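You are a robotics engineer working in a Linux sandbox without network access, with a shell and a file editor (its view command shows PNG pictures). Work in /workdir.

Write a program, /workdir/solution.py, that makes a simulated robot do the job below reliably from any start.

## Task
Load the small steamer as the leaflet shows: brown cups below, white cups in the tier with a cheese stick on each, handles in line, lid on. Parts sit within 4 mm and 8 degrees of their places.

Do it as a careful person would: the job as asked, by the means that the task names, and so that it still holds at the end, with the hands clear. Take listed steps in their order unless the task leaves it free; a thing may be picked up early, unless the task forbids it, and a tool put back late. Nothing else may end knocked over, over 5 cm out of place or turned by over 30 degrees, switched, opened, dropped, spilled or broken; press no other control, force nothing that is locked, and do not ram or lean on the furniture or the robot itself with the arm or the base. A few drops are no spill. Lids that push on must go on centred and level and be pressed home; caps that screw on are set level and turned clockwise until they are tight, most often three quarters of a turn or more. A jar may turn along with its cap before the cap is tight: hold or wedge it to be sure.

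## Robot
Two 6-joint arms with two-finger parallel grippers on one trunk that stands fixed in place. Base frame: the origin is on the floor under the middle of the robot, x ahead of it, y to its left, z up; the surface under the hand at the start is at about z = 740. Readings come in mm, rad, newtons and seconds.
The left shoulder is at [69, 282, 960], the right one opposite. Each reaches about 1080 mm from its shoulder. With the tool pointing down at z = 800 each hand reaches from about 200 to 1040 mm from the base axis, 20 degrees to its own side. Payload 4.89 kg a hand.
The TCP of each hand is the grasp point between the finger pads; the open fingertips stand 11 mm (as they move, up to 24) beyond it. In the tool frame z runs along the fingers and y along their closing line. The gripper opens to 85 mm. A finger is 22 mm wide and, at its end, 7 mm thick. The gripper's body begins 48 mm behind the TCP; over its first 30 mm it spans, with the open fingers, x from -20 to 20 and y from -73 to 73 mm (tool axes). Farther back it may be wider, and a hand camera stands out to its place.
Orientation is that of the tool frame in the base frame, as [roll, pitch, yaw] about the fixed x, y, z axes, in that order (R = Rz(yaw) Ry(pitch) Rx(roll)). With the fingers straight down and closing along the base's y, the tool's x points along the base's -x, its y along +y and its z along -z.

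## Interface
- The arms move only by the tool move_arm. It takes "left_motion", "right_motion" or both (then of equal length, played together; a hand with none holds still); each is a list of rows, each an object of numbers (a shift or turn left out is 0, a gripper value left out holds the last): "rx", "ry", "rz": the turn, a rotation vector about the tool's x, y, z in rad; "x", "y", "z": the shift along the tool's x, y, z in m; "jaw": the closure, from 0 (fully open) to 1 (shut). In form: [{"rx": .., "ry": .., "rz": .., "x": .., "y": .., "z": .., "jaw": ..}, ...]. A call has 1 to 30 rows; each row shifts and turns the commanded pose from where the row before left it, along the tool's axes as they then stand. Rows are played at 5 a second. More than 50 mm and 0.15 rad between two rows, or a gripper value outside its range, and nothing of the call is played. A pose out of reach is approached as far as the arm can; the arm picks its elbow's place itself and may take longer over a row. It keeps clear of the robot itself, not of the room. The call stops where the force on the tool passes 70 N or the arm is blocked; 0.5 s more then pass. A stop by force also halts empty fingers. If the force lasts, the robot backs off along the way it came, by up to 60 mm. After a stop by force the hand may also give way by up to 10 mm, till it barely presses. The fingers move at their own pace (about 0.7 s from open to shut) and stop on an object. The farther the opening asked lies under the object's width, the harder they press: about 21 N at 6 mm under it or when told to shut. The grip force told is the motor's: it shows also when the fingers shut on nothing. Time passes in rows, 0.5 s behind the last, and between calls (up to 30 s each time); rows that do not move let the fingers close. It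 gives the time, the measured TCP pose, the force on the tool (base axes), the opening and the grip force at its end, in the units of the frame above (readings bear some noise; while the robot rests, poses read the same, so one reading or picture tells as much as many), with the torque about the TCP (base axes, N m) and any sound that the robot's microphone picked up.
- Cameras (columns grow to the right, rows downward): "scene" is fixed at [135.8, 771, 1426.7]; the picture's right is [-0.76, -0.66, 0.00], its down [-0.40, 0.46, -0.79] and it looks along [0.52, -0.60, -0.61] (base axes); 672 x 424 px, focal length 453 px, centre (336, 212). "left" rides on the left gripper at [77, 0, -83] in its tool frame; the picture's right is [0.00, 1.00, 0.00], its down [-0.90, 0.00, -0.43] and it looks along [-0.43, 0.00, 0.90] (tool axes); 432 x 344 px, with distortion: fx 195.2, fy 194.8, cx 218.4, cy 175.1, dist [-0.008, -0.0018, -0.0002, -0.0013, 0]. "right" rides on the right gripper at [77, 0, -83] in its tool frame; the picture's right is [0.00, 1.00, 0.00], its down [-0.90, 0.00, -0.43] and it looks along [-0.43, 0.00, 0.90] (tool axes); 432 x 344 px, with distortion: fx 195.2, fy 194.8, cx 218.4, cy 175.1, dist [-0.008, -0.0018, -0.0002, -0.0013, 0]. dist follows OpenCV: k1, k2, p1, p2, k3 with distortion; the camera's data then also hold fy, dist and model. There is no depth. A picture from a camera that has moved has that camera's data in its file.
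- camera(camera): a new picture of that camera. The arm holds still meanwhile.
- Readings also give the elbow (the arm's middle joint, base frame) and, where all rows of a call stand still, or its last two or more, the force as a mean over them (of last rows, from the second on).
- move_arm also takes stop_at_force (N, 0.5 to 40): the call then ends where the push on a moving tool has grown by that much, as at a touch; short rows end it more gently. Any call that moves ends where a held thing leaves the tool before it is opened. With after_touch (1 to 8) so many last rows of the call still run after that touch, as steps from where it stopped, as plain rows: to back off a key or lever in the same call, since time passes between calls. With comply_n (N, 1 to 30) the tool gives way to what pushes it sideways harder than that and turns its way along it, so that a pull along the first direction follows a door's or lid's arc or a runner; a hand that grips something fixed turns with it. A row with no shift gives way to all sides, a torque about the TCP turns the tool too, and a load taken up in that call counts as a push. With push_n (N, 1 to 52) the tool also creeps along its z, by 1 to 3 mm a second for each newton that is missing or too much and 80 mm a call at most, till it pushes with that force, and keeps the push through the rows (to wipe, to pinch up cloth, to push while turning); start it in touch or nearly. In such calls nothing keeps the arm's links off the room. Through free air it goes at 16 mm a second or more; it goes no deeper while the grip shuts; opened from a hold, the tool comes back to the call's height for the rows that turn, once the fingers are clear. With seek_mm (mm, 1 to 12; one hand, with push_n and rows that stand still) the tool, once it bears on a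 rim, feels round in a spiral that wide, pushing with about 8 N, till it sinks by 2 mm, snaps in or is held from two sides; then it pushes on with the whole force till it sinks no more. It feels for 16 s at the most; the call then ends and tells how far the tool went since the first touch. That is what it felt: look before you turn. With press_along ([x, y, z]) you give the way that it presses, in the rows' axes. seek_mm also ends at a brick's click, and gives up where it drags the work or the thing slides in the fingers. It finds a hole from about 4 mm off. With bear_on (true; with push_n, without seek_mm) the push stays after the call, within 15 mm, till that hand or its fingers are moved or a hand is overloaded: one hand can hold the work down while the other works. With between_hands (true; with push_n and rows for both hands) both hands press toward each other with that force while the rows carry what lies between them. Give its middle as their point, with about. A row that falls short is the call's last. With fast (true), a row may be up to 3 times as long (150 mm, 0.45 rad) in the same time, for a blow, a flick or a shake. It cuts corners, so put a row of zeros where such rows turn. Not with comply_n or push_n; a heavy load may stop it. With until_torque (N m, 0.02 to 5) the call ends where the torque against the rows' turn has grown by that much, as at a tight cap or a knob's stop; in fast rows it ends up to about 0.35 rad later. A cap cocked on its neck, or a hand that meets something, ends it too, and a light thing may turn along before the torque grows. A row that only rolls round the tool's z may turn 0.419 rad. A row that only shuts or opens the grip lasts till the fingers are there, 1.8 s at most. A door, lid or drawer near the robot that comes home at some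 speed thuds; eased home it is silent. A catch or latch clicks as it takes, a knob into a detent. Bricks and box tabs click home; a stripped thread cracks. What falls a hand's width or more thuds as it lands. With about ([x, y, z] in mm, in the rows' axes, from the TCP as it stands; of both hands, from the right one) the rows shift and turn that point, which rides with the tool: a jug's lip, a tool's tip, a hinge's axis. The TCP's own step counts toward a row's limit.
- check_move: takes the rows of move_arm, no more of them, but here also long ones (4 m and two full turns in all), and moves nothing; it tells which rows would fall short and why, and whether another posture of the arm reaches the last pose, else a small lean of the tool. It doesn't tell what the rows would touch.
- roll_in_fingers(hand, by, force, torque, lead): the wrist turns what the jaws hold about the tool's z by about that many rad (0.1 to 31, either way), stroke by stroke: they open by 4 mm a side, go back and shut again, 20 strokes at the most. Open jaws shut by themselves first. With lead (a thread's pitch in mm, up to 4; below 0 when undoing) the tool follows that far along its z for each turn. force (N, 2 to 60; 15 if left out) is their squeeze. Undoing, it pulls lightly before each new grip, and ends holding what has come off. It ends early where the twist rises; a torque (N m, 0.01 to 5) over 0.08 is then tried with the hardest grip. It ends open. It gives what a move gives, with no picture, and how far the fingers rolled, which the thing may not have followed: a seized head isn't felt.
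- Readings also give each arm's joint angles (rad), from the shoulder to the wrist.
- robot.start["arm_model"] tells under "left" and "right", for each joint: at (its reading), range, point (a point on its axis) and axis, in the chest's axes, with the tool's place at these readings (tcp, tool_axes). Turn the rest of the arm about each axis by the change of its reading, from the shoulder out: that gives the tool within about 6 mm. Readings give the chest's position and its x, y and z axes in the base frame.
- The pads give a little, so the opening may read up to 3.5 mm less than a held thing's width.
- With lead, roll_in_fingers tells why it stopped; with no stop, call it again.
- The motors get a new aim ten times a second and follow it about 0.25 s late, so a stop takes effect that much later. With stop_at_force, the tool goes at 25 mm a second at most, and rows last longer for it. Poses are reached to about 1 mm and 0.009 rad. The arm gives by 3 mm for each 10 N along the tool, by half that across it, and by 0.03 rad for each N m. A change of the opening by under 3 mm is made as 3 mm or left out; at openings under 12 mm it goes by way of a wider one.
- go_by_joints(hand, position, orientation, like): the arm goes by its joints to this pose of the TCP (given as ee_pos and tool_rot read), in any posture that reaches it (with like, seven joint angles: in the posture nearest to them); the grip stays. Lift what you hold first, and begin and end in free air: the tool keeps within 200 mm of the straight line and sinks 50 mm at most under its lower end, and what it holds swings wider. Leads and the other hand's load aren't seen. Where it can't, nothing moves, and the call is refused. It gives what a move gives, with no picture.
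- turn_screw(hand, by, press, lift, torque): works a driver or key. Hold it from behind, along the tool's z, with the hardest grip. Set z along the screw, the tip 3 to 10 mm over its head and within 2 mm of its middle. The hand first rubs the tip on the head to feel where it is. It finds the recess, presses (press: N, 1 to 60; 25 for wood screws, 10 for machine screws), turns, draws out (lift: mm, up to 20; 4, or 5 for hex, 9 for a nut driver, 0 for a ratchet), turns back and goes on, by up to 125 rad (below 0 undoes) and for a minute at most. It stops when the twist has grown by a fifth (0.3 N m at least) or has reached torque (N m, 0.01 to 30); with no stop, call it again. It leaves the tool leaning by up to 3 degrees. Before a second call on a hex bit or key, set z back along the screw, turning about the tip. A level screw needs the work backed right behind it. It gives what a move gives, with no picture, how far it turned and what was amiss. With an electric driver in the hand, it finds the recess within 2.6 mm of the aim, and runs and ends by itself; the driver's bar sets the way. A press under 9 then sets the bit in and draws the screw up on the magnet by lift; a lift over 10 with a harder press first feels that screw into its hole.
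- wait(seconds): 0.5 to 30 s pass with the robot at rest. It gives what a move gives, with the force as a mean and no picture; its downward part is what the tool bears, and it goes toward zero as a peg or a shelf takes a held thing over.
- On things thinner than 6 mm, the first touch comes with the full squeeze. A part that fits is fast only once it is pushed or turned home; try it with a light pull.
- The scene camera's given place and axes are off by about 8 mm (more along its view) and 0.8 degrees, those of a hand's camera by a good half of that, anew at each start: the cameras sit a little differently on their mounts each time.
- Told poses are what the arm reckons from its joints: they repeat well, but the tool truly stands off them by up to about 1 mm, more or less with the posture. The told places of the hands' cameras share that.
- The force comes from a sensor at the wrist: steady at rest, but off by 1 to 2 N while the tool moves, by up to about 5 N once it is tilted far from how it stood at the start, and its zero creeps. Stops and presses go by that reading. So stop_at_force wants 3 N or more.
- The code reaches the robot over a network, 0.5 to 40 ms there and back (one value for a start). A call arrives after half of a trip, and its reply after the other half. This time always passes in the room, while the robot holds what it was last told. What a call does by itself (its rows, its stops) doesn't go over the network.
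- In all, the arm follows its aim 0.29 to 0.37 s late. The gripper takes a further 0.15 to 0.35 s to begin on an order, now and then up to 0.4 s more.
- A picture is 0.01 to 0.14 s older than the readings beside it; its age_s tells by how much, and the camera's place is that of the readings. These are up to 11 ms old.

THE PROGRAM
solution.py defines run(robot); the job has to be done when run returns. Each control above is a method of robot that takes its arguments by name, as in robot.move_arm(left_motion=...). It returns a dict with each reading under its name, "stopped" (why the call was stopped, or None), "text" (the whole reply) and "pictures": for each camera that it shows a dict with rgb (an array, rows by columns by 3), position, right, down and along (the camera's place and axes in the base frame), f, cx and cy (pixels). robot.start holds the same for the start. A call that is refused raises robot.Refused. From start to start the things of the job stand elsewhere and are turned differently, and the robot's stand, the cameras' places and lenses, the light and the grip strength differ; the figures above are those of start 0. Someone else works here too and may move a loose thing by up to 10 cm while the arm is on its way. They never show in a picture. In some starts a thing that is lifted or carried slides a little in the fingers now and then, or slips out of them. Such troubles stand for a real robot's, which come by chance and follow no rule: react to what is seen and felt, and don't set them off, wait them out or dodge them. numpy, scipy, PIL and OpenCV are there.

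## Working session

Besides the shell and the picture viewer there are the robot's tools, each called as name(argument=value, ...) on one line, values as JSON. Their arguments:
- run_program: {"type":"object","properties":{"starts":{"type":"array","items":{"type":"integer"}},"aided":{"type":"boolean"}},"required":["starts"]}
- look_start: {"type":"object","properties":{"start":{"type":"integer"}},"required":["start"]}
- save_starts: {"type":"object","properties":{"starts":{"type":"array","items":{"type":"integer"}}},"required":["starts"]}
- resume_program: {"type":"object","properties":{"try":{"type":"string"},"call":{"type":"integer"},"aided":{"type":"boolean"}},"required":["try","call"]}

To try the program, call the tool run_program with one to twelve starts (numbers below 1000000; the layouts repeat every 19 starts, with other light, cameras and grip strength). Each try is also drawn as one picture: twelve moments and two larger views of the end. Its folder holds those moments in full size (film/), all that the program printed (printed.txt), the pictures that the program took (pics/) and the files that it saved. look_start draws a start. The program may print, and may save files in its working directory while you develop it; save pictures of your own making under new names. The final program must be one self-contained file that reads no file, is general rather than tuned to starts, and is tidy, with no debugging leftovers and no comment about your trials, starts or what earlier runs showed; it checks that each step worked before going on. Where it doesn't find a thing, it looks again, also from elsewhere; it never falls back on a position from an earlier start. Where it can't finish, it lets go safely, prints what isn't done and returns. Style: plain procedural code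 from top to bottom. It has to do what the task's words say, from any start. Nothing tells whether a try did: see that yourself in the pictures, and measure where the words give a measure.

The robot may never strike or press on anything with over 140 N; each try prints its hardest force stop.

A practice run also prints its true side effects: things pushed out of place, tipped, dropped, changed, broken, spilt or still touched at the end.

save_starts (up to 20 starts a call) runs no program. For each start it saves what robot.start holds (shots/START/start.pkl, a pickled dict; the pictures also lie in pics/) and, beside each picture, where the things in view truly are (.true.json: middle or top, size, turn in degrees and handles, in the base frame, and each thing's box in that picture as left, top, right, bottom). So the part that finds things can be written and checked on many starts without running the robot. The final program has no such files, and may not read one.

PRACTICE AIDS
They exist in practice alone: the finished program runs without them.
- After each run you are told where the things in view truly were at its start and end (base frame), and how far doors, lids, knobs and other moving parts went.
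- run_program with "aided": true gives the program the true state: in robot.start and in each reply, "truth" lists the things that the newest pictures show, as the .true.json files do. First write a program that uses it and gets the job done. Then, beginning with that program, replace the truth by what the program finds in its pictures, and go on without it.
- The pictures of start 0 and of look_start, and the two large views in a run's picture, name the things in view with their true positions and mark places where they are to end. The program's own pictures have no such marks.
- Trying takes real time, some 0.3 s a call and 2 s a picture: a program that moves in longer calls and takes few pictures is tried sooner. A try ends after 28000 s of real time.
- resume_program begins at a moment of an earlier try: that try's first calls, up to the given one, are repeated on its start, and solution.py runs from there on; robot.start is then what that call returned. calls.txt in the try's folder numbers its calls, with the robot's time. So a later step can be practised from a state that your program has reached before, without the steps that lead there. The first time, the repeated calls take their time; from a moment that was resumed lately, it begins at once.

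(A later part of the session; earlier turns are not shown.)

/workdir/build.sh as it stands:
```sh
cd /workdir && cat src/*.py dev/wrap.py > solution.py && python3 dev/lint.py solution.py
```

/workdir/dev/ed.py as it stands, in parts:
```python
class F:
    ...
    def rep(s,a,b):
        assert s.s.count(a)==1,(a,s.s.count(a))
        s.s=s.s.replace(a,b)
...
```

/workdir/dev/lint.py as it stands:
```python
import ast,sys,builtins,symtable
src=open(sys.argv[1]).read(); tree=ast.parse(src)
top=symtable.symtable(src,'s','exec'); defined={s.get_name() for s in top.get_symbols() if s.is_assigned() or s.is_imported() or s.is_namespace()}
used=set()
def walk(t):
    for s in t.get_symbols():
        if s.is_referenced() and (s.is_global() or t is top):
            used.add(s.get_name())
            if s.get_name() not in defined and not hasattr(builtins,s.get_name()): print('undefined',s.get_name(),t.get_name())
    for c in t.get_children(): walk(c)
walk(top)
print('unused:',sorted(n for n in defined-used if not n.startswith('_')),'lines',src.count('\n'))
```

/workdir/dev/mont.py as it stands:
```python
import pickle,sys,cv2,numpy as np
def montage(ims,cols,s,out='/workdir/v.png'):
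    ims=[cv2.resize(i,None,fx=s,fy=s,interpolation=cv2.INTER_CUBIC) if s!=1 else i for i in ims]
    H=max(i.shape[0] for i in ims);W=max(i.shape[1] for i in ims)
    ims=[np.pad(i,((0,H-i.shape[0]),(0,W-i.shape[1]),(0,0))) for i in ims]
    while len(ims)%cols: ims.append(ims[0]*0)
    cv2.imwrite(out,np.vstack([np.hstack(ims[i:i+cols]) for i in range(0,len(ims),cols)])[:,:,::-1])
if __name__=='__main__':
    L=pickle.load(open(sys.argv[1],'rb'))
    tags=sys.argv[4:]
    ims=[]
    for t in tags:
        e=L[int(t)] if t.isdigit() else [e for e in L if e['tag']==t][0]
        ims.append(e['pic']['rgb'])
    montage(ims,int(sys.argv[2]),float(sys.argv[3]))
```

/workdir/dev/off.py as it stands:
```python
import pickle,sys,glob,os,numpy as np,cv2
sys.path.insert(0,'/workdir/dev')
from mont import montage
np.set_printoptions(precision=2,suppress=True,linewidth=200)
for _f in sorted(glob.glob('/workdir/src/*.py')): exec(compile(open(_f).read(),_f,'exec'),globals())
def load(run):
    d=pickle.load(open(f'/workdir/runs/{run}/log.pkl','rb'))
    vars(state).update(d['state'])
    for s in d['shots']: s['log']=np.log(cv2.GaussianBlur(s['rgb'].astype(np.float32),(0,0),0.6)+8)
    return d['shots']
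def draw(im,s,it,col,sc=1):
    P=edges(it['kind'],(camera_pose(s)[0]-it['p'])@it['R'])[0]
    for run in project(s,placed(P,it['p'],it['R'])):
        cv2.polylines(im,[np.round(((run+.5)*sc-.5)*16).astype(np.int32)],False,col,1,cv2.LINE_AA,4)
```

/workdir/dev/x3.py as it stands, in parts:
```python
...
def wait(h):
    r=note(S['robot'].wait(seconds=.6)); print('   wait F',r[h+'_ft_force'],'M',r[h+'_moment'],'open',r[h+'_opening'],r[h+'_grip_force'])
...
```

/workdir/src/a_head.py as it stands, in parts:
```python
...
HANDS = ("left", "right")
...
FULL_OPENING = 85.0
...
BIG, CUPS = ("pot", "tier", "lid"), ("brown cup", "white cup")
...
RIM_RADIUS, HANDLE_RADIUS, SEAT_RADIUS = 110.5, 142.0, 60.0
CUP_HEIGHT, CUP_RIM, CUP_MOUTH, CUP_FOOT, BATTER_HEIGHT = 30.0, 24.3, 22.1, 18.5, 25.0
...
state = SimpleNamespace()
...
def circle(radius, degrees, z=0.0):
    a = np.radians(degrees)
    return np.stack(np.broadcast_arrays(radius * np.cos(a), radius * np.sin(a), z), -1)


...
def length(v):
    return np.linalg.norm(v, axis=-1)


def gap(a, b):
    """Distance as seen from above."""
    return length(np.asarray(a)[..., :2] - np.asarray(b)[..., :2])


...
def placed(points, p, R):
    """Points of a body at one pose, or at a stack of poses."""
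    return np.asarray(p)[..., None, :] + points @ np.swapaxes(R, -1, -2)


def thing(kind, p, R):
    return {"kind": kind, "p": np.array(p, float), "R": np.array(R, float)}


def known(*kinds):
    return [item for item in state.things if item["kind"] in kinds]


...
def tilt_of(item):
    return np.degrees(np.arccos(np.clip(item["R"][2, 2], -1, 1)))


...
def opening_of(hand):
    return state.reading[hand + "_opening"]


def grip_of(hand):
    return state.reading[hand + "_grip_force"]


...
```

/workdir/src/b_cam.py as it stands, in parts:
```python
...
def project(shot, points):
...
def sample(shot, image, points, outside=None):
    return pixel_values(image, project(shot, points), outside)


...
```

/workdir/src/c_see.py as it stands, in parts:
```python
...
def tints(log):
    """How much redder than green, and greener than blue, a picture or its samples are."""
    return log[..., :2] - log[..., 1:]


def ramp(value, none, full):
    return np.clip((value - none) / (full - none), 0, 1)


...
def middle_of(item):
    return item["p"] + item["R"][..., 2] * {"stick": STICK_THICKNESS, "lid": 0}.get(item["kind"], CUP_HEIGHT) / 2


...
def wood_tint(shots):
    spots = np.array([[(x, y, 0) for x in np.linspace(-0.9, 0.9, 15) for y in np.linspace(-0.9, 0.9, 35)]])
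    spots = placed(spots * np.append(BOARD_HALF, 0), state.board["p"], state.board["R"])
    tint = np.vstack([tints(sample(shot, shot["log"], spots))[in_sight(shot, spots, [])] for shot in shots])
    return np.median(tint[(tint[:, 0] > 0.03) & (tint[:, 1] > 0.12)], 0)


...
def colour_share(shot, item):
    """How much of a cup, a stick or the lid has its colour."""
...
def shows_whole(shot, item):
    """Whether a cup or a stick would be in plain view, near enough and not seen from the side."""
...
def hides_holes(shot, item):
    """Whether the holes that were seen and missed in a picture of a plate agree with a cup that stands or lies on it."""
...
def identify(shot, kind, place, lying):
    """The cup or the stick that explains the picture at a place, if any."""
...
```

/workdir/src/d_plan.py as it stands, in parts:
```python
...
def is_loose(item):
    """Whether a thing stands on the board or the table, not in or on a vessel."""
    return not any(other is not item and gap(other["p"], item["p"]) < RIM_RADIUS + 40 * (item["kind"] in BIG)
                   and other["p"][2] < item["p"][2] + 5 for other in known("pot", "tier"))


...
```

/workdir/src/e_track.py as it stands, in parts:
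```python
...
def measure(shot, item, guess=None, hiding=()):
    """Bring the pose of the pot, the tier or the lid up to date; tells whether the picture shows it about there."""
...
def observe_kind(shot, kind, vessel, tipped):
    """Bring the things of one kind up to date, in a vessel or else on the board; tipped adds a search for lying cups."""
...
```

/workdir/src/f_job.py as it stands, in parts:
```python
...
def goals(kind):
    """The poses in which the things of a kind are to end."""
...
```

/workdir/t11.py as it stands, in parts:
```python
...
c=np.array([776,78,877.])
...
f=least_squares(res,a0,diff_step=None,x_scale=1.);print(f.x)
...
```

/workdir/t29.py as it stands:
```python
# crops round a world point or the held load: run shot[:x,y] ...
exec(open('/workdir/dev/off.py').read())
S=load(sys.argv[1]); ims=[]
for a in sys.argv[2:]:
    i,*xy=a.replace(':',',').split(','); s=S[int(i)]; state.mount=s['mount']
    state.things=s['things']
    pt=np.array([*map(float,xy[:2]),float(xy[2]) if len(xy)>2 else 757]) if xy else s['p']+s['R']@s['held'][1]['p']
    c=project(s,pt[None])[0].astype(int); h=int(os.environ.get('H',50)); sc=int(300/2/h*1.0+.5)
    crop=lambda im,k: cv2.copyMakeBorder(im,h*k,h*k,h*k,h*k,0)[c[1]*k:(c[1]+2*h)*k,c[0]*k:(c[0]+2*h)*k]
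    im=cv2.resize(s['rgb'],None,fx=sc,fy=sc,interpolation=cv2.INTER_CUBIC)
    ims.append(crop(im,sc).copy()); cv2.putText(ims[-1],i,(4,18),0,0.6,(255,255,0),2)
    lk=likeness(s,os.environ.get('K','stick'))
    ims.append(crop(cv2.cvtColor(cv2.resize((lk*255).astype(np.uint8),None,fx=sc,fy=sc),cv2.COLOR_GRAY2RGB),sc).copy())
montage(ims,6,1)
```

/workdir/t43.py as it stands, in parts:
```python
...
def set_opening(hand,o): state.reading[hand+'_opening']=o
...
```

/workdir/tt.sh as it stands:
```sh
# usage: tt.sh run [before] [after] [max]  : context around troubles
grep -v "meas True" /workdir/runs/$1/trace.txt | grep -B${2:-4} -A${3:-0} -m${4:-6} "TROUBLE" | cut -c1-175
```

View /workdir/v.png

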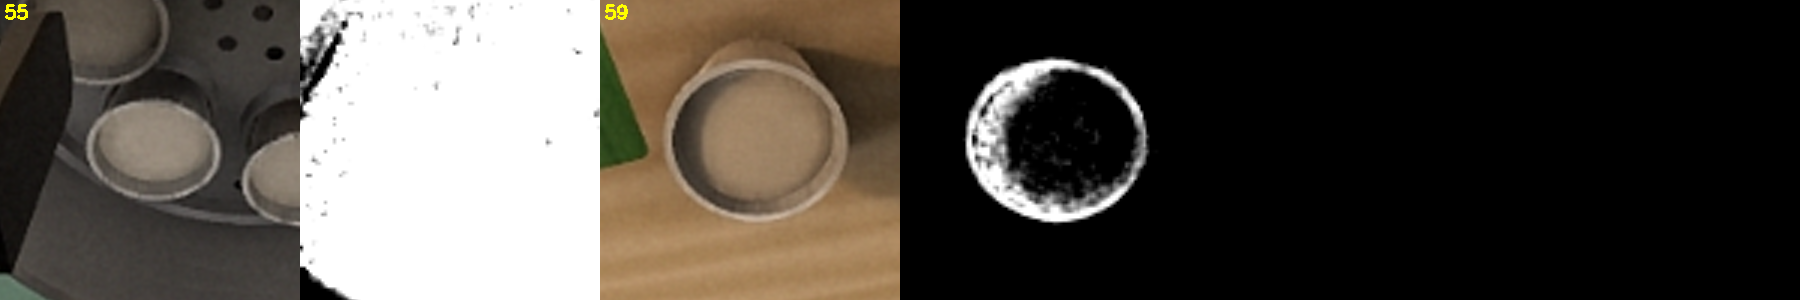

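```bash
cd /workdir; cat > t50.py <<'E'
exec(open('/workdir/dev/off.py').read())
S=load('029_start30')
for i,pt in ((55,(878,-52,901)),(59,(653,174,782))):
    s=S[i]; state.mount=s['mount']; state.things=s['things']; state.done=s['done']
    print(i,s['hand'],state.wood)
    if i==55:
        print(measure(s,known('tier')[0]), known('tier')[0]['p'])
    it=identify(s,'white cup',np.array(pt,float),False)
    print(it, [(f['p'],f['dbg'],is_loose(f), hides_holes(s,f)) for f in state.fits])
    for r,z in ((0,25),(15,27),(19,29),(23,30)):
        P=np.array(pt)+circle(r,np.arange(0,360,30),z-30)
        t=tints(sample(s,s['log'],P[None]))[0]-state.wood[s['hand']]
        print(r,t.mean(0),t.std(0))
E
python3 t50.py
```

```text
55 right {'left': array([0.16, 0.27], dtype=float32), 'right': array([0.18, 0.28], dtype=float32)}
True [826.5  -21.35 869.45]
None [(array([878.98, -51.7 , 869.45]), (np.float64(0.5738509032774601), np.float32(1.0)), False, False)]
0 [-0.1  -0.17] [0. 0.]
15 [-0.1  -0.17] [0. 0.]
19 [-0.11 -0.18] [0.01 0.01]
23 [-0.13 -0.21] [0.01 0.02]
59 right {'left': array([0.16, 0.27], dtype=float32), 'right': array([0.18, 0.28], dtype=float32)}
None [(array([652.35, 175.06, 752.  ]), (np.float64(0.5908187266155017), np.float32(0.46004963)), True, True)]
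0 [-0.01 -0.04] [0. 0.]
15 [-0.01 -0.05] [0.01 0.02]
19 [-0.02 -0.07] [0.03 0.04]
23 [-0.03 -0.09] [0.03 0.04]
```

```bash
cd /workdir; cat > t51.py <<'E'
exec(open('/workdir/dev/off.py').read())
import warnings; warnings.simplefilter('ignore')
for run in sys.argv[1:]:
    S=load(run)
    print(run,state.wood)
    for hand in HANDS:
        out=[]
        for s in S:
            if s['hand']!=hand or s['id']<12: continue
            state.mount=s['mount']; state.things=s['things']
            out.append(wood_tint([s]))
        out=np.array(out); print('  ',hand,np.nanpercentile(out,[0,10,50,90,100],axis=0).T)
E
python3 t51.py 029_start30 029_start31 029_start32 029_start33 029_start34 029_start37; rm -f v.png; python3 - <<'E'
exec(open('/workdir/dev/off.py').read())
S=load('029_start30')
montage([S[i]['rgb'] for i in (14,16,17,56,58,59,66,67)],4,1)
E
```

```text
029_start30 {'left': array([0.16, 0.27], dtype=float32), 'right': array([0.18, 0.28], dtype=float32)}
   left [[0.13 0.14 0.16 0.18 0.19]
 [0.23 0.25 0.27 0.31 0.32]]
   right [[0.08 0.14 0.19 0.23 0.43]
 [0.13 0.19 0.29 0.33 0.38]]
029_start31 {'left': array([0.2 , 0.31], dtype=float32), 'right': array([0.14, 0.28], dtype=float32)}
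   left [[0.17 0.18 0.19 0.2  0.21]
 [0.29 0.29 0.31 0.32 0.32]]
   right [[0.06 0.13 0.14 0.16 0.4 ]
 [0.17 0.27 0.28 0.31 0.38]]
029_start32 {'left': array([0.14, 0.19], dtype=float32), 'right': array([0.13, 0.19], dtype=float32)}
   left [[0.09 0.12 0.14 0.15 0.45]
 [0.17 0.18 0.2  0.22 0.31]]
   right [[0.12 0.13 0.13 0.13 0.13]
 [0.18 0.19 0.2  0.2  0.21]]
029_start33 {'left': array([0.19, 0.3 ], dtype=float32), 'right': array([0.13, 0.26], dtype=float32)}
   left [[0.1  0.15 0.19 0.2  0.35]
 [0.14 0.22 0.3  0.32 0.33]]
   right [[0.13 0.13 0.14 0.14 0.15]
 [0.25 0.26 0.27 0.27 0.29]]
029_start34 {'left': array([0.15, 0.26], dtype=float32), 'right': array([0.16, 0.27], dtype=float32)}
   left [[0.12 0.13 0.15 0.16 0.38]
 [0.22 0.23 0.26 0.28 0.38]]
   right [[0.15 0.15 0.16 0.16 0.16]
 [0.27 0.27 0.28 0.28 0.29]]
029_start37 {'left': array([0.1 , 0.23], dtype=float32), 'right': array([0.13, 0.24], dtype=float32)}
   left [[0.08 0.09 0.09 0.11 0.14]
 [0.2  0.21 0.23 0.25 0.26]]
   right [[0.12 0.12 0.13 0.13 0.13]
 [0.22 0.23 0.25 0.25 0.26]]
```

View /workdir/v.png

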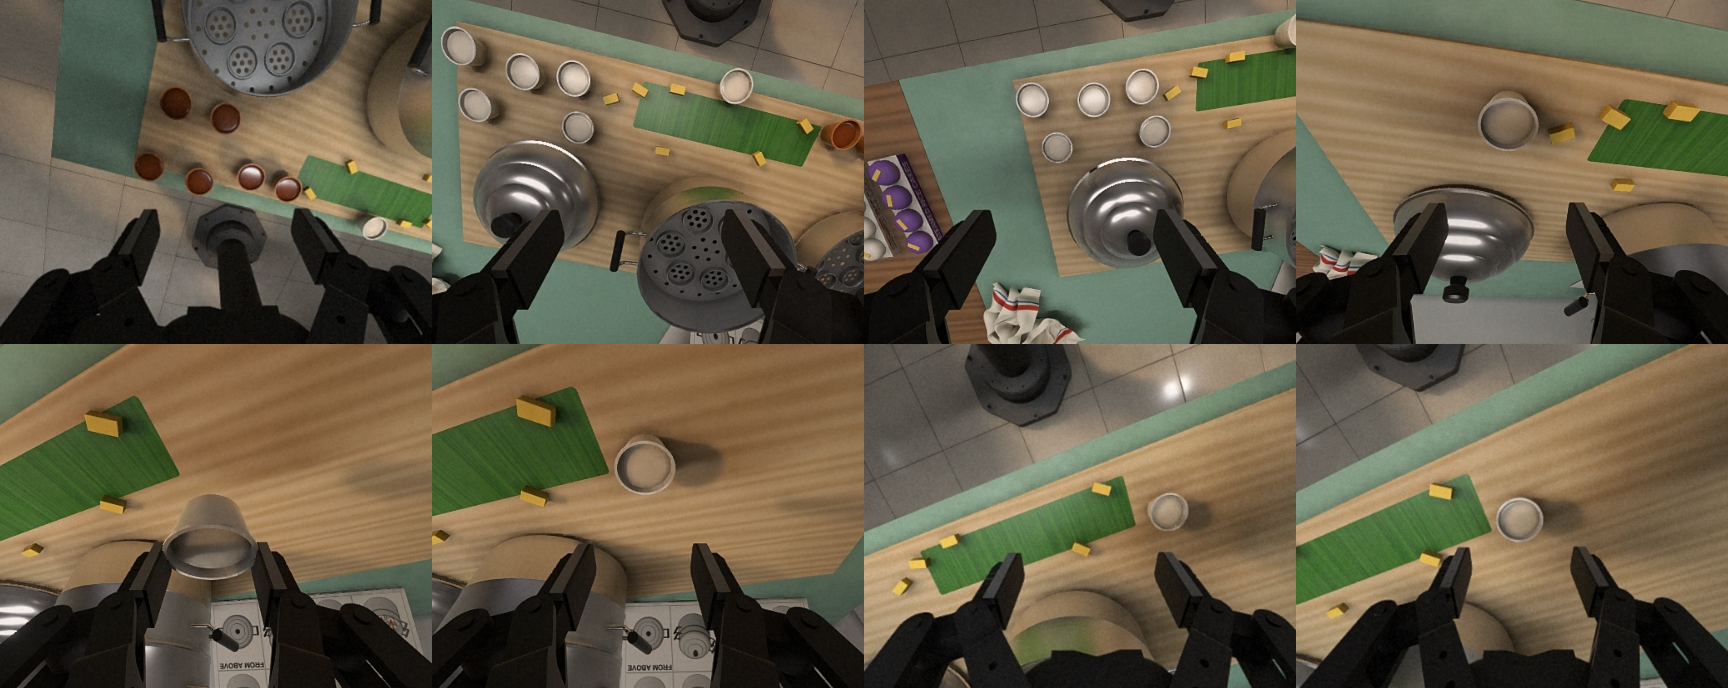

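```bash
cd /workdir; cat > t52.py <<'E'
exec(open('/workdir/dev/off.py').read())
import warnings; warnings.simplefilter('ignore')
for run in sorted(glob.glob('runs/022_*')+glob.glob('runs/029_*')):
    S=load(run[5:]); rows=[]
    for s in S[12:]:
        state.mount=s['mount']; state.things=s['things']
        for t in s['truth']:
            if t['name']=='white batter cup' and abs(t['centre'][2]-767)<2:
                it=thing('white cup',np.array(t['centre'])-15*Z,np.eye(3))
                if not shows_whole(s,it): continue
                T=tints(s['log'])
                def d(P,ref): 
                    r,y=(sample(s,T,P[None])[0]-ref).T; return y-0.38*np.minimum(r,0)
                ring=it['p']+np.vstack([circle(r,np.arange(0,360,10)) for r in (45,60)])
                w=sample(s,T,ring[None])[0]; ok=(abs(w-state.wood[s['hand']])<0.15).all(1)
                loc=np.median(w[ok],0) if ok.sum()>5 else state.wood[s['hand']]
                P=it['p']+np.vstack([circle(r,np.arange(0,360,30),25) for r in (5,12)])
                rows.append((np.median(d(P,state.wood[s['hand']])),np.median(d(P,loc)),colour_share(s,it)))
    rows=np.array(rows); print(run[5:],len(rows),'global max,med',rows[:,0].max().round(3),np.median(rows[:,0]).round(3),'local',rows[:,1].max().round(3),np.median(rows[:,1]).round(3),'share min',np.sort(rows[:,2])[:4])
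E
python3 t52.py
```

```text
022_start19 17 global max,med -0.116 -0.145 local -0.112 -0.137 share min [0.83 0.99 0.99 1.  ]
022_start20 12 global max,med -0.094 -0.126 local -0.107 -0.116 share min [0.95 0.96 0.98 0.98]
022_start21 17 global max,med -0.103 -0.124 local -0.09 -0.11 share min [0.97 0.98 0.98 1.  ]
022_start22 13 global max,med -0.084 -0.139 local -0.119 -0.136 share min [0.84 0.97 0.98 0.98]
022_start23 20 global max,med -0.119 -0.14 local -0.11 -0.126 share min [0.84 0.95 0.99 1.  ]
022_start24 22 global max,med -0.109 -0.126 local -0.104 -0.124 share min [0.96 0.99 0.99 1.  ]
022_start25 15 global max,med -0.109 -0.133 local -0.103 -0.126 share min [0.95 0.96 0.99 1.  ]
022_start26 17 global max,med -0.118 -0.136 local -0.121 -0.134 share min [0.88 0.97 0.98 0.99]
022_start27 20 global max,med -0.097 -0.122 local -0.079 -0.116 share min [0.94 0.96 0.97 0.98]
022_start28 15 global max,med -0.119 -0.137 local -0.115 -0.124 share min [0.99 1.   1.   1.  ]
029_start29 14 global max,med -0.123 -0.14 local -0.11 -0.121 share min [0.99 1.   1.   1.  ]
029_start30 20 global max,med -0.033 -0.13 local -0.08 -0.117 share min [0.47 0.61 0.69 0.81]
029_start31 19 global max,med -0.09 -0.127 local -0.097 -0.13 share min [0.85 0.89 0.9  0.99]
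029_start32 29 global max,med -0.108 -0.126 local -0.097 -0.11 share min [0.91 0.95 0.95 0.98]
029_start33 24 global max,med -0.123 -0.133 local -0.048 -0.125 share min [0.74 0.81 0.94 0.94]
029_start34 21 global max,med -0.116 -0.134 local -0.108 -0.121 share min [0.99 0.99 1.   1.  ]
029_start35 20 global max,med -0.124 -0.133 local -0.109 -0.125 share min [0.99 0.99 1.   1.  ]
029_start36 17 global max,med -0.095 -0.131 local -0.075 -0.122 share min [0.92 0.94 0.99 0.99]
029_start37 29 global max,med -0.112 -0.135 local -0.098 -0.121 share min [0.97 1.   1.   1.  ]
029_start38 15 global max,med -0.1 -0.125 local -0.112 -0.123 share min [0.97 0.99 1.   1.  ]
```

```bash
cd /workdir; cat > t53.py <<'E'
exec(open('/workdir/dev/off.py').read())
import warnings; warnings.simplefilter('ignore')
from collections import Counter
A,B=Counter(),Counter()
for run in sorted(glob.glob('runs/022_*')+glob.glob('runs/029_*')):
    S=load(run[5:])
    for s in S[12:]:
        state.mount=s['mount']; state.things=s['things']; state.done=s['done']
        if 'tier' not in s['done'] or 'white cup' in s['done'] or s['held']: continue
        tier=known('tier')[0]
        if gap(s['p'],tier['p'])>150 or not measure(s,tier): continue
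        for g in goals('white cup'):
            if not shows_whole(s,g): continue
            there=any(length(c['p']-g['p'])<5 for c in known('white cup'))
            body = np.vstack([circle(CUP_FOOT - 2, np.arange(0, 360, 30), 2), circle(CUP_RIM - 2, np.arange(0, 360, 30), 28)])
            hull = cv2.convexHull(project(s, placed(body, g["p"], g["R"])).astype(np.float32))
            behind = [seen for pixel, seen in s["holes"] if cv2.pointPolygonTest(hull, pixel, False) > 0]
            (A if there else B)[sum(behind)]+=1
print('cup',sorted(A.items())); print('empty',sorted(B.items()))
E
python3 t53.py
```

```text
cup [(0, 366), (1, 6), (2, 1)]
empty [(0, 1), (5, 1), (6, 11), (7, 58), (8, 58), (9, 2)]
```

```bash
cd /workdir; cat dev/ed.py; cp -r src src_029; cat > t54.py <<'E'
# phantoms and misses on the board, for all kinds, upright and lying search, from scratch in each shot
exec(open('/workdir/dev/off.py').read())
import warnings; warnings.simplefilter('ignore')
from multiprocessing import Pool
def one(run):
    S=load(run[5:]); out=[]; n=0
    first=[t for s in S[:20] for t in s['truth']]
    for s in S[12:70]:
        if s['held'] or 'white cup' in s['done']: continue
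        state.mount=s['mount']; state.done=s['done']
        ref=[it for it in s['things'] if it['kind']=='white cup' and it['p'][2]<760]+[thing('white cup',np.array(t['centre'])-15*Z,np.eye(3)) for t in s['truth'] if t['name']=='white batter cup' and t['centre'][2]<790]
        state.things=[dict(it) for it in s['things'] if it['kind']!='white cup' or it['p'][2]>760]
        observe_kind(s,'white cup',None,False); observe_kind(s,'white cup',None,True)
        got=[it for it in known('white cup') if it['p'][2]<790]
        for it in got:
            n+=1
            if not any(gap(it['p'],r['p'])<8 for r in ref): out.append(('PH',s['id'],it['p'].round(),round(tilt_of(it)),np.round(it['dbg'],2)))
        for r in ref:
            if shows_whole(s,r) and not any(gap(it['p'],r['p'])<8 for it in got): out.append(('miss',s['id'],r['p'].round()))
    return run,n,out
with Pool(2) as P:
    for r in P.imap(one,sorted(sum((glob.glob(f'runs/{a}*') for a in sys.argv[1:]),[]))): print(*r,flush=True)
E
export OMP_NUM_THREADS=1 OPENBLAS_NUM_THREADS=1; time python3 t54.py 029 022 2>&1 | cut -c1-400
```

```text
class F:
    def __init__(s,p): s.p='/workdir/src/'+p+'.py' if '/' not in p else p; s.s=open(s.p).read()
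    def __enter__(s): return s.rep
    def rep(s,a,b):
        assert s.s.count(a)==1,(a,s.s.count(a))
        s.s=s.s.replace(a,b)
    def __exit__(s,t,*a):
        if t is None: open(s.p,'w').write(s.s)
Still running in the background as job /tmp/bash_jobs.1000/1729353595f6 (pid 7761).
```

```bash
cat /tmp/bash_jobs.1000/1729353595f6/stdout | tail -22 | sed 's/array//g; s/np.float64//g' | cut -c1-330; cat /tmp/bash_jobs.1000/1729353595f6/stderr
```

```text
    def __exit__(s,t,*a):
        if t is None: open(s.p,'w').write(s.s)
runs/022_start19 36 [('PH', 13, ([ 785., -109.,  770.]), 81, ([0.57, 1.  ])), ('PH', 14, ([678., 368., 770.]), 81, ([0.61, 1.  ])), ('PH', 14, ([682., 425., 770.]), 81, ([0.52, 0.97])), ('PH', 14, ([742., 318., 770.]), 81, ([0.48, 0.97])), ('PH', 16, ([ 629., -248.,  752.]), 0, ([0.51, 0.98])), ('PH', 16, ([ 672., -213.,  770.])
runs/022_start20 32 [('PH', 14, ([837., 350., 752.]), 0, ([0.27, 1.  ])), ('PH', 14, ([779., 373., 770.]), 81, ([0.54, 1.  ])), ('PH', 14, ([861., 304., 770.]), 81, ([0.53, 1.  ])), ('PH', 14, ([783., 416., 770.]), 81, ([0.52, 1.  ])), ('PH', 15, ([822., 327., 770.]), 81, ([0.45, 1.  ])), ('PH', 16, ([ 728., -245.,  752.]), 0, (
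runs/022_start21 45 [('PH', 14, ([837., 210., 752.]), 0, ([0.4 , 0.99])), ('PH', 14, ([892., 202., 752.]), 0, ([0.34, 0.98])), ('PH', 14, ([777., 253., 770.]), 81, ([0.67, 0.96])), ('PH', 14, ([861., 161., 770.]), 81, ([0.56, 0.99])), ('PH', 15, ([815., 253., 752.]), 0, ([0.27, 0.96])), ('PH', 15, ([821., 191., 770.]), 81, ([0.4
runs/022_start22 31 [('PH', 14, ([682., 259., 770.]), 81, ([0.66, 1.  ])), ('PH', 14, ([762., 203., 770.]), 81, ([0.56, 1.  ])), ('PH', 14, ([746., 239., 770.]), 81, ([0.53, 1.  ])), ('PH', 14, ([689., 332., 770.]), 81, ([0.53, 0.99])), ('PH', 15, ([731., 217., 770.]), 81, ([0.48, 0.93])), ('PH', 16, ([ 626., -347.,  752.]), 0, 
runs/022_start23 49 [('PH', 14, ([910., 331., 752.]), 0, ([0.25, 0.97])), ('PH', 14, ([782., 361., 770.]), 81, ([0.65, 1.  ])), ('PH', 14, ([835., 320., 770.]), 81, ([0.6, 1. ])), ('PH', 14, ([825., 379., 770.]), 81, ([0.54, 1.  ])), ('PH', 14, ([844., 376., 770.]), 81, ([0.5 , 0.98])), ('PH', 15, ([826., 326., 770.]), 81, ([0.5
runs/022_start24 37 [('PH', 14, ([700., 227., 770.]), 81, ([0.49, 1.  ])), ('PH', 16, ([ 630., -348.,  752.]), 0, ([0.37, 1.  ])), ('PH', 16, ([ 771., -291.,  770.]), 81, ([0.65, 1.  ])), ('PH', 16, ([ 729., -271.,  770.]), 81, ([0.62, 0.94])), ('PH', 17, ([ 628., -348.,  752.]), 0, ([0.22, 1.  ])), ('PH', 17, ([ 782., -327.,  7
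runs/022_start25 32 [('PH', 14, ([776., 282., 770.]), 81, ([0.49, 1.  ])), ('PH', 14, ([829., 240., 770.]), 81, ([0.47, 1.  ])), ('PH', 16, ([ 729., -347.,  752.]), 0, ([0.46, 1.  ])), ('PH', 17, ([ 729., -427.,  752.]), 0, ([0.36, 1.  ])), ('PH', 17, ([ 729., -346.,  752.]), 0, ([0.27, 1.  ])), ('PH', 17, ([ 876., -346.,  770.]
runs/022_start26 46 [('PH', 12, ([614., -32., 752.]), 0, ([0.63, 1.  ])), ('PH', 14, ([772., 348., 770.]), 81, ([0.48, 1.  ])), ('PH', 15, ([611., -37., 752.]), 0, ([0.51, 1.  ])), ('PH', 16, ([613., -38., 752.]), 0, ([0.5, 1. ])), ('PH', 16, ([ 767., -259.,  770.]), 81, ([0.63, 1.  ])), ('PH', 17, ([611., -36., 752.]), 0, ([0.6
runs/022_start27 41 [('PH', 14, ([545., 338., 770.]), 81, ([0.85, 0.92])), ('PH', 14, ([682., 373., 770.]), 81, ([0.54, 1.  ])), ('PH', 14, ([724., 301., 770.]), 81, ([0.5 , 0.99])), ('PH', 14, ([690., 443., 770.]), 81, ([0.48, 1.  ])), ('PH', 15, ([714., 390., 752.]), 0, ([0.29, 0.99])), ('PH', 15, ([791., 328., 752.]), 0, ([0.
runs/022_start28 45 [('PH', 12, ([768.,  90., 770.]), 81, ([0.88, 0.93])), ('PH', 14, ([960., 332., 752.]), 0, ([0.2 , 0.99])), ('PH', 14, ([887., 319., 770.]), 81, ([0.59, 1.  ])), ('PH', 14, ([867., 363., 770.]), 81, ([0.59, 1.  ])), ('PH', 14, ([855., 432., 770.]), 81, ([0.48, 0.99])), ('PH', 15, ([871., 328., 770.]), 81, ([0
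runs/029_start29 42 [('PH', 13, ([ 913., -143.,  770.]), 81, ([0.46, 1.  ])), ('PH', 14, ([854., 317., 770.]), 81, ([0.58, 1.  ])), ('PH', 14, ([827., 391., 770.]), 81, ([0.57, 0.98])), ('PH', 14, ([911., 304., 770.]), 81, ([0.5, 1. ])), ('PH', 14, ([896., 340., 770.]), 81, ([0.47, 1.  ])), ('PH', 15, ([865., 392., 752.]), 0, ([
runs/029_start30 36 [('PH', 14, ([755., 215., 770.]), 81, ([0.63, 1.  ])), ('PH', 14, ([726., 282., 770.]), 81, ([0.59, 1.  ])), ('PH', 14, ([796., 239., 770.]), 81, ([0.5, 1. ])), ('PH', 14, ([798., 206., 770.]), 81, ([0.48, 1.  ])), ('PH', 15, ([565., -40., 752.]), 0, ([0.47, 1.  ])), ('PH', 16, ([566., -40., 752.]), 0, ([0.65
runs/029_start31 36 [('PH', 14, ([832., 352., 770.]), 81, ([0.61, 0.82])), ('PH', 14, ([735., 264., 770.]), 81, ([0.6, 0.9])), ('PH', 14, ([791., 181., 770.]), 81, ([0.48, 0.99])), ('PH', 14, ([787., 261., 770.]), 81, ([0.45, 0.97])), ('PH', 15, ([834., 186., 752.]), 0, ([0.25, 0.95])), ('PH', 15, ([736., 225., 770.]), 81, ([0.5
runs/029_start32 57 [('PH', 14, ([829., 353., 752.]), 0, ([0.3 , 0.99])), ('PH', 14, ([771., 375., 770.]), 81, ([0.6, 1. ])), ('PH', 14, ([776., 420., 770.]), 81, ([0.55, 1.  ])), ('PH', 14, ([848., 308., 770.]), 81, ([0.53, 1.  ])), ('PH', 15, ([768., 418., 770.]), 81, ([0.46, 0.99])), ('PH', 16, ([ 725., -245.,  752.]), 0, ([0
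runs/029_start33 43 [('PH', 13, ([629., -43., 770.]), 81, ([0.76, 0.86])), ('miss', 13, ([652., -40., 752.])), ('PH', 14, ([756., 339., 770.]), 81, ([0.61, 0.99])), ('PH', 14, ([778., 294., 770.]), 81, ([0.5, 1. ])), ('PH', 14, ([716., 397., 770.]), 81, ([0.49, 1.  ])), ('PH', 15, ([774., 313., 752.]), 0, ([0.27, 0.99])), ('PH',
runs/029_start34 43 [('PH', 14, ([780., 421., 770.]), 81, ([0.64, 1.  ])), ('PH', 14, ([845., 390., 770.]), 81, ([0.52, 1.  ])), ('PH', 14, ([916., 380., 770.]), 81, ([0.47, 0.93])), ('PH', 14, ([822., 431., 770.]), 81, ([0.46, 0.97])), ('PH', 15, ([816., 442., 752.]), 0, ([0.27, 0.98])), ('PH', 16, ([ 730., -198.,  752.]), 0, (
runs/029_start35 37 [('PH', 14, ([817., 313., 770.]), 81, ([0.57, 1.  ])), ('PH', 14, ([837., 267., 770.]), 81, ([0.48, 1.  ])), ('PH', 15, ([837., 289., 752.]), 0, ([0.27, 0.98])), ('PH', 15, ([815., 342., 752.]), 0, ([0.26, 0.97])), ('PH', 16, ([ 716., -293.,  752.]), 0, ([0.55, 1.  ])), ('PH', 16, ([ 796., -314.,  770.]), 81,
runs/029_start36 33 [('PH', 14, ([780., 233., 770.]), 81, ([0.51, 1.  ])), ('PH', 14, ([797., 177., 770.]), 81, ([0.47, 0.95])), ('PH', 15, ([814., 242., 752.]), 0, ([0.24, 0.98])), ('PH', 15, ([835., 189., 752.]), 0, ([0.21, 0.99])), ('PH', 16, ([ 730., -398.,  752.]), 0, ([0.56, 1.  ])), ('PH', 17, ([ 729., -478.,  752.]), 0, 
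runs/029_start37 41 [('PH', 14, ([802., 318., 770.]), 81, ([0.57, 1.  ])), ('PH', 14, ([778., 390., 770.]), 81, ([0.56, 1.  ])), ('PH', 14, ([861., 301., 770.]), 81, ([0.53, 1.  ])), ('PH', 16, ([ 616., -114.,  752.]), 0, ([0.71, 1.  ])), ('PH', 16, ([ 809., -252.,  770.]), 81, ([0.61, 1.  ])), ('PH', 17, ([ 617., -114.,  752.])
runs/029_start38 31 [('PH', 13, ([ 764., -112.,  770.]), 81, ([0.45, 0.87])), ('PH', 14, ([546., 338., 770.]), 81, ([0.76, 0.86])), ('PH', 14, ([684., 368., 770.]), 81, ([0.47, 1.  ])), ('PH', 16, ([ 629., -246.,  752.]), 0, ([0.59, 1.  ])), ('PH', 16, ([ 707., -234.,  770.]), 81, ([0.66, 1.  ])), ('PH', 17, ([ 629., -327.,  752

real	17m44.824s
user	33m59.996s
sys	0m43.186s
```

```bash
cd /workdir; sed -i "s#glob.glob('/workdir/src/\*.py')#glob.glob('/workdir/'+os.environ.get('SRC','src')+'/*.py')#" dev/off.py
python3 - <<'E'
import sys; sys.path.insert(0,'dev')
from ed import F
with F('c_see') as rep:
    rep('''    """How much each pixel has the colour of a kind of thing, judged against the board's wood."""''',
        '''    """How much each pixel has the colour of a kind of thing, judged against the board's wood.

    Where a warm light makes the wood nearby yellower, a white cup may be yellower by as much.
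    """''')
    rep('''    return ramp(yellow - 0.38 * np.minimum(red, 0), -0.04, -0.10)
''','''    warmth = yellow - 0.38 * np.minimum(red, 0)
    wood = ((abs(red) < 0.12) & (abs(yellow - 0.04) < 0.1)).astype(np.float32)
    nearby = cv2.blur(warmth * wood, (91, 91)) / (cv2.blur(wood, (91, 91)) + 0.05)
    return ramp(warmth - np.maximum(nearby, 0), -0.04, -0.10)
''')
    rep("return sum(behind) < 2","return sum(behind) < 4")
E
cat > t54.py <<'E'
exec(open('/workdir/dev/off.py').read())
import warnings; warnings.simplefilter('ignore')
from multiprocessing import Pool
cv2.setNumThreads(1)
def one(run):
    S=load(run[5:]); out=[]; n=0; sh=[]
    for s in S[14:18]+[s for s in S[18:70] if not s['held'] and 'white cup' not in s['done'] and 'tier' in s['done'] and s['p'][0]<760][:8]:
        state.mount=s['mount']; state.done=s['done']; T=s['things'] if s['id']>=18 else S[18]['things']
        ref=[it for it in T if it['kind']=='white cup' and it['p'][2]<760]
        state.things=[dict(it) for it in T if it['kind']!='white cup' or it['p'][2]>760]
        observe_kind(s,'white cup',None,False); observe_kind(s,'white cup',None,True)
        got=[it for it in known('white cup') if it['p'][2]<790]
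        for it in got:
            n+=1
            if not any(gap(it['p'],r['p'])<8 for r in ref): out.append(f"PH{s['id']}:{it['p'][0]:.0f},{it['p'][1]:.0f} t{tilt_of(it):.0f} {it['dbg'][0]:.2f}/{it['dbg'][1]:.2f}")
            else: sh.append(it['dbg'][1])
        for r in ref:
            if shows_whole(s,r) and not any(gap(it['p'],r['p'])<8 for it in got): out.append(f"miss{s['id']}:{r['p'][0]:.0f},{r['p'][1]:.0f}")
    return run[5:],n,f'{min(sh):.2f}',out
with Pool(2) as P:
    for r in P.imap(one,sorted(sum((glob.glob(f'runs/{a}*') for a in sys.argv[1:]),[]))): print(*r,flush=True)
E
export OMP_NUM_THREADS=1 OPENBLAS_NUM_THREADS=1; time timeout 560 python3 t54.py 029 2>&1 | cut -c1-250
```

```text
029_start29 18 0.99 []
029_start30 23 0.84 ['PH16:728,-279 t81 0.72/1.00', 'PH17:719,-342 t81 0.71/0.97']
029_start31 25 0.99 []
029_start32 21 0.98 ['PH16:725,-245 t0 0.41/1.00', 'PH17:773,-190 t81 0.80/0.86']
029_start33 24 0.99 []
029_start34 24 0.99 []
029_start35 20 0.99 []
029_start36 23 0.93 []
029_start37 23 0.99 []
029_start38 21 1.00 []
real	1m40.680s
user	3m2.330s
sys	0m6.270s
```

```bash
cd /workdir; export OMP_NUM_THREADS=1 OPENBLAS_NUM_THREADS=1; SRC=src_029 python3 t54.py 029_start30 029_start32; rm -f v.png; H=75 K="white cup" python3 t29.py 029_start30 16:728,-279,770 17:719,-342,770; python3 - <<'E'
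exec(open('/workdir/dev/off.py').read())
for r in ('029_start30','029_start32'):
    S=load(r)
    for i in (17,18,19,20): print(i,S[i]['tag'],[(it['kind'][:3],it['p'].round()[:2].tolist()) for it in S[i]['things'] if it['kind'] in BIG])
E
```

```text
029_start30 22 0.69 ['PH16:728,-279 t81 0.72/1.00', 'PH17:719,-342 t81 0.71/0.97', 'miss59:653,174']
029_start32 21 0.98 ['PH16:725,-245 t0 0.41/1.00', 'PH17:773,-190 t81 0.80/0.86']
17 look_at<look_from_either [('pot', [826.0, -22.0])]
18 look_at_item<look_at_item [('pot', [826.0, -22.0]), ('tie', [830.0, 292.0]), ('lid', [828.0, -327.0])]
19 look_at_load<look_at_load [('pot', [826.0, -22.0]), ('tie', [830.0, 292.0]), ('lid', [828.0, -327.0])]
20 look_at_item<look_at_item [('pot', [826.0, -22.0]), ('tie', [830.0, 292.0]), ('lid', [828.0, -327.0])]
17 look_at<look_from_either [('pot', [869.0, 80.0])]
18 look_at<look_from_either [('pot', [869.0, 80.0]), ('tie', [872.0, 395.0]), ('lid', [873.0, -223.0])]
19 look_at<look_from_either [('pot', [869.0, 80.0]), ('tie', [872.0, 395.0]), ('lid', [873.0, -223.0])]
20 look_at<look_from_either [('pot', [869.0, 80.0]), ('tie', [872.0, 395.0]), ('lid', [873.0, -223.0])]
```

View /workdir/v.png

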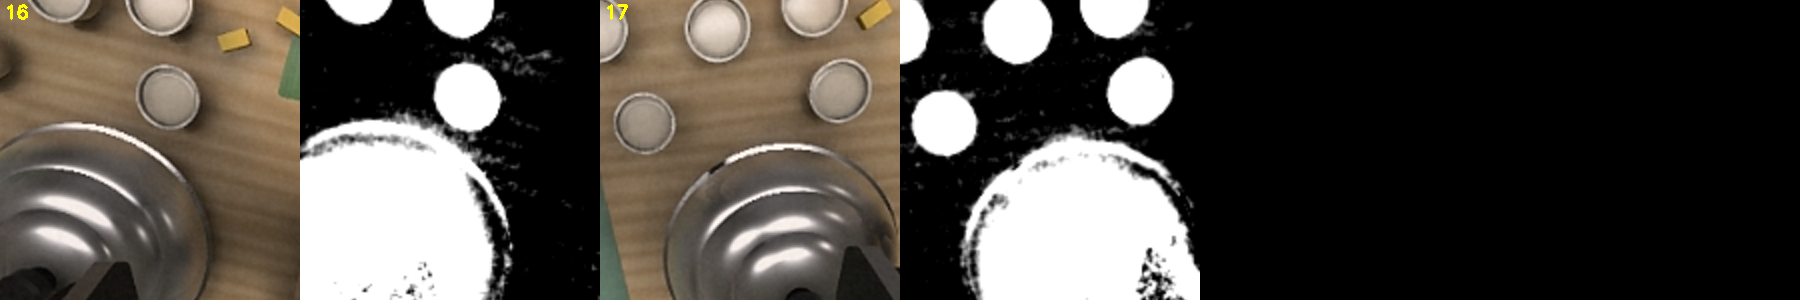

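```bash
cd /workdir; python3 - <<'E'
import sys; sys.path.insert(0,'dev')
from ed import F
with F('c_see') as rep:
    rep('''def ways_to_rest(''','''def has_room(item):
    """Whether a cup would be clear of the lid and of the vessels' walls, whose glints can look like a white one."""
    outside = [(gap(middle_of(item), big["p"]) - RIM_RADIUS, big["kind"]) for big in known(*BIG)]
    return all(distance > 12 or distance < -12 and kind != "lid" for distance, kind in outside)


def ways_to_rest(''')
    rep('''        coloured = colour_share(shot, item) > colour
        if strength > needed and coloured and (kind != "white cup" or is_loose(item) or hides_holes(shot, item)):
''','''        possible = kind != "white cup" or has_room(item) and (is_loose(item) or hides_holes(shot, item))
        if strength > needed and possible and colour_share(shot, item) > colour:
''')
E
export OMP_NUM_THREADS=1 OPENBLAS_NUM_THREADS=1; python3 t54.py 029_start30 029_start32 022; sh tt.sh 029_start32 6 8 1;  sh tt.sh 029_start34 4 8 1; sh tt.sh 029_start37 4 3 1
```

```text
022_start19 23 0.99 []
022_start20 20 1.00 []
022_start21 26 0.98 []
022_start22 20 0.99 []
022_start23 30 1.00 ['miss51:639,-242', 'PH54:830,324 t81 0.51/0.60', 'PH62:845,319 t81 0.48/0.66', 'PH65:845,319 t81 0.48/0.66', 'PH65:672,-239 t81 0.68/0.95']
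022_start24 22 0.99 ['PH49:594,-393 t0 0.37/1.00', 'miss49:517,-333']
022_start25 24 0.95 ['PH17:595,-344 t81 0.69/1.00', 'miss48:595,-347']
022_start26 27 1.00 ['PH56:620,-14 t0 0.61/1.00', 'PH60:627,-25 t0 0.57/1.00']
022_start27 21 1.00 ['PH17:499,-169 t81 0.88/1.00']
022_start28 19 1.00 []
029_start30 21 0.84 []
029_start32 20 0.98 ['PH16:725,-245 t0 0.41/1.00']
[ 70 s24 182]   item [-1.1 -0.2  0. ] brown cup [622.2 488.5 752. ] [0.79, 0.9] err[-0.8  0.5 -0. ] tilt 0/0 
[ 72 s24 184]   STOP row 2 (left hand): the force on the tool cha [619.7, 487.9, 794.3] [0.3, -1.2, 0.9] 67.3
[ 73 s24 188]   STOP row 1 (left hand): the force on the tool cha [619.7, 487.6, 794.4] [0.4, -1.4, 0.3] 67.3
[ 73 s24 189]   LOWER 2 calls; over enough 4.0 step 45.0
[ 75 s25 191]   + NEW brown cup [661.9 473.1 752. ] [0.78, 0.9] err[ 0.9  0.1 -0. ] tilt 0/0
[ 75 s25 191]   - GONE brown cup [622.2 488.5 752. ] [0.79, 0.9] err[-38.8  15.5  -0. ] tilt 0/0
[ 75 s25 191] TROUBLE the brown cup is not where it was
[ 75 s25 191] RECOVER
[ 79 s26 202]   insp pot [869.7  80.7 821.6] 0 err[0.7 0.7 0.5] yaw+1 tilt 0/0 
[ 82 s27 214]   insp tier [872.  395.3 755.7] 0 err[-0.   0.3  0.1] yaw+0 tilt 0/0 
[ 85 s28 222]   insp lid [ 872.8 -224.4  752. ] 0 err[-0.2  0.6  0.5] tilt 0/0 
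[ 85 s28 222] PICK left brown cup [643.9 324.6 752. ] handicap 0.04 tilt 20 w 48.6
[ 89 s29 231]   item [-0.3  0.8  0. ] brown cup [643.6 325.5 752. ] [0.87, 0.79] err[-0.4  0.5 -0. ] tilt 0/0 
[ 92 s29 239]   jaw 41.1 -> 49.6 30.6 N z 790.0 F [-0.2, 0.5, 0.1]
[ 96 s30 245]   load [-0.  0.  0.] [-0. -0.  0.] brown cup [921.9  51.1 902.7] [0.85, 0.85] err[-0.1  0.1  0.7] tilt 0/0
[ 52 s18 136]   STOP row 1 (left hand): the force on the tool cha [611.6, 555.6, 796.3] [0.6, 0.1, 0.9] 67.2
[ 52 s18 137]   LOWER 2 calls; over enough 5.5 step 45.0
[ 54 s19 138]   + NEW brown cup [659.8 545.5 752. ] [0.85, 0.9] err[ 0.8  0.5 -0. ] tilt 0/0
[ 54 s19 138]   - GONE brown cup [612.7 556.6 752. ] [0.9, 0.88] err[-46.3  11.6  -0. ] tilt 0/0
[ 54 s19 138] TROUBLE the brown cup is not where it was
[ 54 s19 138] RECOVER
[ 58 s20 149]   insp pot [876.1 127.5 821.8] 0 err[ 0.1 -0.5  0.7] yaw+0 tilt 0/0 
[ 61 s21 162]   insp tier [879.  442.7 755.7] 0 err[-0.  -0.3  0.1] yaw-0 tilt 0/0 
[ 64 s22 172]   insp lid [ 879.1 -177.2  752. ] 0 err[ 0.1 -0.2  0.5] tilt 0/0 
[ 64 s22 172] PICK left brown cup [659.8 545.5 752. ] handicap 0.02 tilt 10 w 48.6
[ 68 s23 183]   item [-1.2  0.8  0. ] brown cup [658.6 546.3 752. ] [0.84, 0.9] err[-0.4  1.3 -0. ] tilt 0/0 
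[ 71 s23 191]   jaw 41.1 -> 49.6 36.4 N z 790.3 F [1.3, 0.3, 0.1]
[ 75 s24 197]   load [-0.  0.  0.] [-0. -0. -0.] brown cup [928.7 158.5 901.6] [0.86, 0.88] err[-0.2  0.5  0.6] tilt 0/0
[284 s61 583]   item [0.1 0.1 0. ] stick [ 632.7 -251.8  752. ] [0.72, 1.0] err[   7.7 -255.8    0.5] yaw+18 tilt 0/0 
[287 s61 590]   jaw 11.8 -> 14.1 0.2 N z 780.5 F [-1.3, -0.1, 0.4]
[288 s61 591]   jaw 27.0 -> 27.4 0.0 N z 780.5 F [-1.1, 0.0, 0.2]
[290 s62 592]   item [ 0.5 -0.1  0. ] stick [ 633.2 -251.9  752. ] [0.71, 1.0] err[   8.2 -255.9    0.5] yaw+18 tilt 0/0 
[290 s62 592] TROUBLE the stick was not gripped
[290 s62 592] RECOVER
[294 s63 603]   insp lid [ 878.9 -227.4  752. ] 0 err[-0.1 -0.4  0.5] tilt 0/0 
[297 s64 614]   insp tier [876.8  77.1 870.8] 0 err[-0.2 -1.9  0.2] yaw-0 tilt 0/0 GOAL d[1.7 2.  0. ] yaw+0.8
```

```bash
cd /workdir; python3 - <<'E'
import sys; sys.path.insert(0,'dev')
from ed import F
with F('a_head') as rep:
    rep('''def set_opening(hand, opening):
    row = {"jaw": float(np.clip(1 - opening / FULL_OPENING, 0, 1))}
    state.reading = state.robot.move_arm(**{hand + "_motion": [row]})
    if abs(opening_of(hand) - opening) > 2.5 and grip_of(hand) < 10:
        state.reading = state.robot.wait(seconds=1)
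''','''def set_opening(hand, opening):
    """Move the fingers; the order is given again if they have neither got there nor met anything."""
    row = {"jaw": float(np.clip(1 - opening / FULL_OPENING, 0, 1))}
    for _ in range(2):
        state.reading = state.robot.move_arm(**{hand + "_motion": [row]})
        if abs(opening_of(hand) - opening) < 1.8 or grip_of(hand) > 1.5:
            break
''')
E
sh tt.sh 029_start35 2 9 1; sh tt.sh 029_start34 2 7 3 | tail -22; sh build.sh
```

```text
[358 s72 733]   jaw 11.8 -> 12.9 3.7 N z 779.1 F [-0.7, 0.9, 0.4]
[361 s72 735]   STOP row 9 (left hand): the held thing left the t [775.0, 50.2, 980.0] [-0.9, 0.5, 0.1] 11.7
[361 s72 738] TROUBLE the left hand did not get to [825.  57. 983.]: stopped in row 9 (left hand): the held thing left the tool; the commanded pose is now the measured one
[361 s72 738] RECOVER
[364 s73 746]   insp lid [ 879.  -277.3  752. ] 0 err[-0.  -0.3  0.5] tilt 0/0 
[366 s74 752]   insp tier [876.7  28.  870.5] 0 err[-0.3  0.  -0.1] yaw+0 tilt 0/0 GOAL d[ 0.5  0.1 -0.4] yaw-0.1
[375 s78 764]   + NEW stick [727.7  44.6 752. ] [0.84, 1.0] err[-0.3 -0.4  0.5] yaw+1 tilt 0/0
[375 s78 764] PICK left stick [732.8  99.5 752. ] handicap 0.06 tilt 20 w 13.0
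[379 s79 776]   item [-1.2  0.1  0. ] stick [731.7  99.6 752. ] [0.78, 1.0] err[-0.3 -0.4  0.5] yaw-0 tilt 0/0 
[382 s79 782]   jaw 11.8 -> 12.9 3.1 N z 780.4 F [-1.1, 0.4, 1.3]
[386 s80 788]   load [-0. -0. -0.] [ 0. -0.  0.] stick [825.2  58.2 955.6] [0.65, 0.68] err[-0.8 -0.8 -0.9] yaw+0 tilt 0/0
[390 s80 796]   jaw 19.0 -> 18.7 0.1 N z 923.9 F [-0.5, 1.0, 1.2]
[ 68 s23 183]   item [-1.2  0.8  0. ] brown cup [658.6 546.3 752. ] [0.84, 0.9] err[-0.4  1.3 -0. ] tilt 0/0 
[ 71 s23 191]   jaw 41.1 -> 49.6 36.4 N z 790.3 F [1.3, 0.3, 0.1]
--
[343 s71 716]   jaw 11.8 -> 12.8 2.6 N z 779.1 F [0.7, 0.3, 0.5]
[344 s71 716]   STOP row 4 (left hand): the held thing left the t [661.4, 170.2, 839.3] [0.3, -0.3, -0.9] 21.6
[345 s71 718] TROUBLE the stick has slipped out
[345 s71 718] RECOVER
[349 s72 729]   insp lid [ 878.9 -177.4  752. ] 0 err[-0.1 -0.4  0.5] tilt 0/0 
[351 s73 732]   + NEW stick [656.1 171.1 752. ] [0.88, 0.78] err[-5.9  1.1  0.5] yaw-6 tilt 0/0
[351 s73 732]   insp tier [875.8 126.9 871. ] 0 err[-0.2 -0.1  0.4] yaw+0 tilt 0/0 GOAL d[-0.1 -0.5  0. ] yaw+0.4
[351 s73 732] PICK left stick [632.5 234.5 752. ] handicap 0.0 tilt 5 w 13.0
[355 s74 743]   item [-0.3 -0.3  0. ] stick [632.2 234.2 752. ] [0.89, 1.0] err[-29.8  64.2   0.5] yaw-28 tilt 0/0 
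[358 s74 750]   jaw 11.8 -> 12.8 36.4 N z 778.7 F [0.3, -0.3, 0.6]
[359 s74 750]   STOP row 2 (left hand): the held thing left the t [632.2, 233.6, 805.6] [-0.2, -0.4, -0.1] 11.5
[360 s74 752] TROUBLE the stick has slipped out
[360 s74 752] RECOVER
[364 s75 762]   insp lid [ 878.8 -177.2  752. ] 0 err[-0.2 -0.2  0.5] tilt 0/0 
[366 s76 765]   insp tier [875.8 126.7 871.2] 0 err[-0.2 -0.3  0.6] yaw+0 tilt 0/0 GOAL d[-0.1 -0.5  0. ] yaw+0.4
[369 s77 776]   + NEW stick [632.3 234.  752. ] [0.79, 1.0] err[-29.7  64.    0.5] yaw-29 tilt 0/0
[369 s77 776] PICK left stick [724.7  37.4 752. ] handicap 0.02 tilt 10 w 13.0
[372 s78 782]   item [-0.1  0.8  0. ] stick [724.6  38.1 752. ] [0.83, 1.0] err[-0.4  0.1  0.5] yaw-1 tilt 0/0 
[375 s78 788]   jaw 11.8 -> 12.8 3.7 N z 779.8 F [0.5, 0.5, 0.0]
unused: [] lines 1762
```

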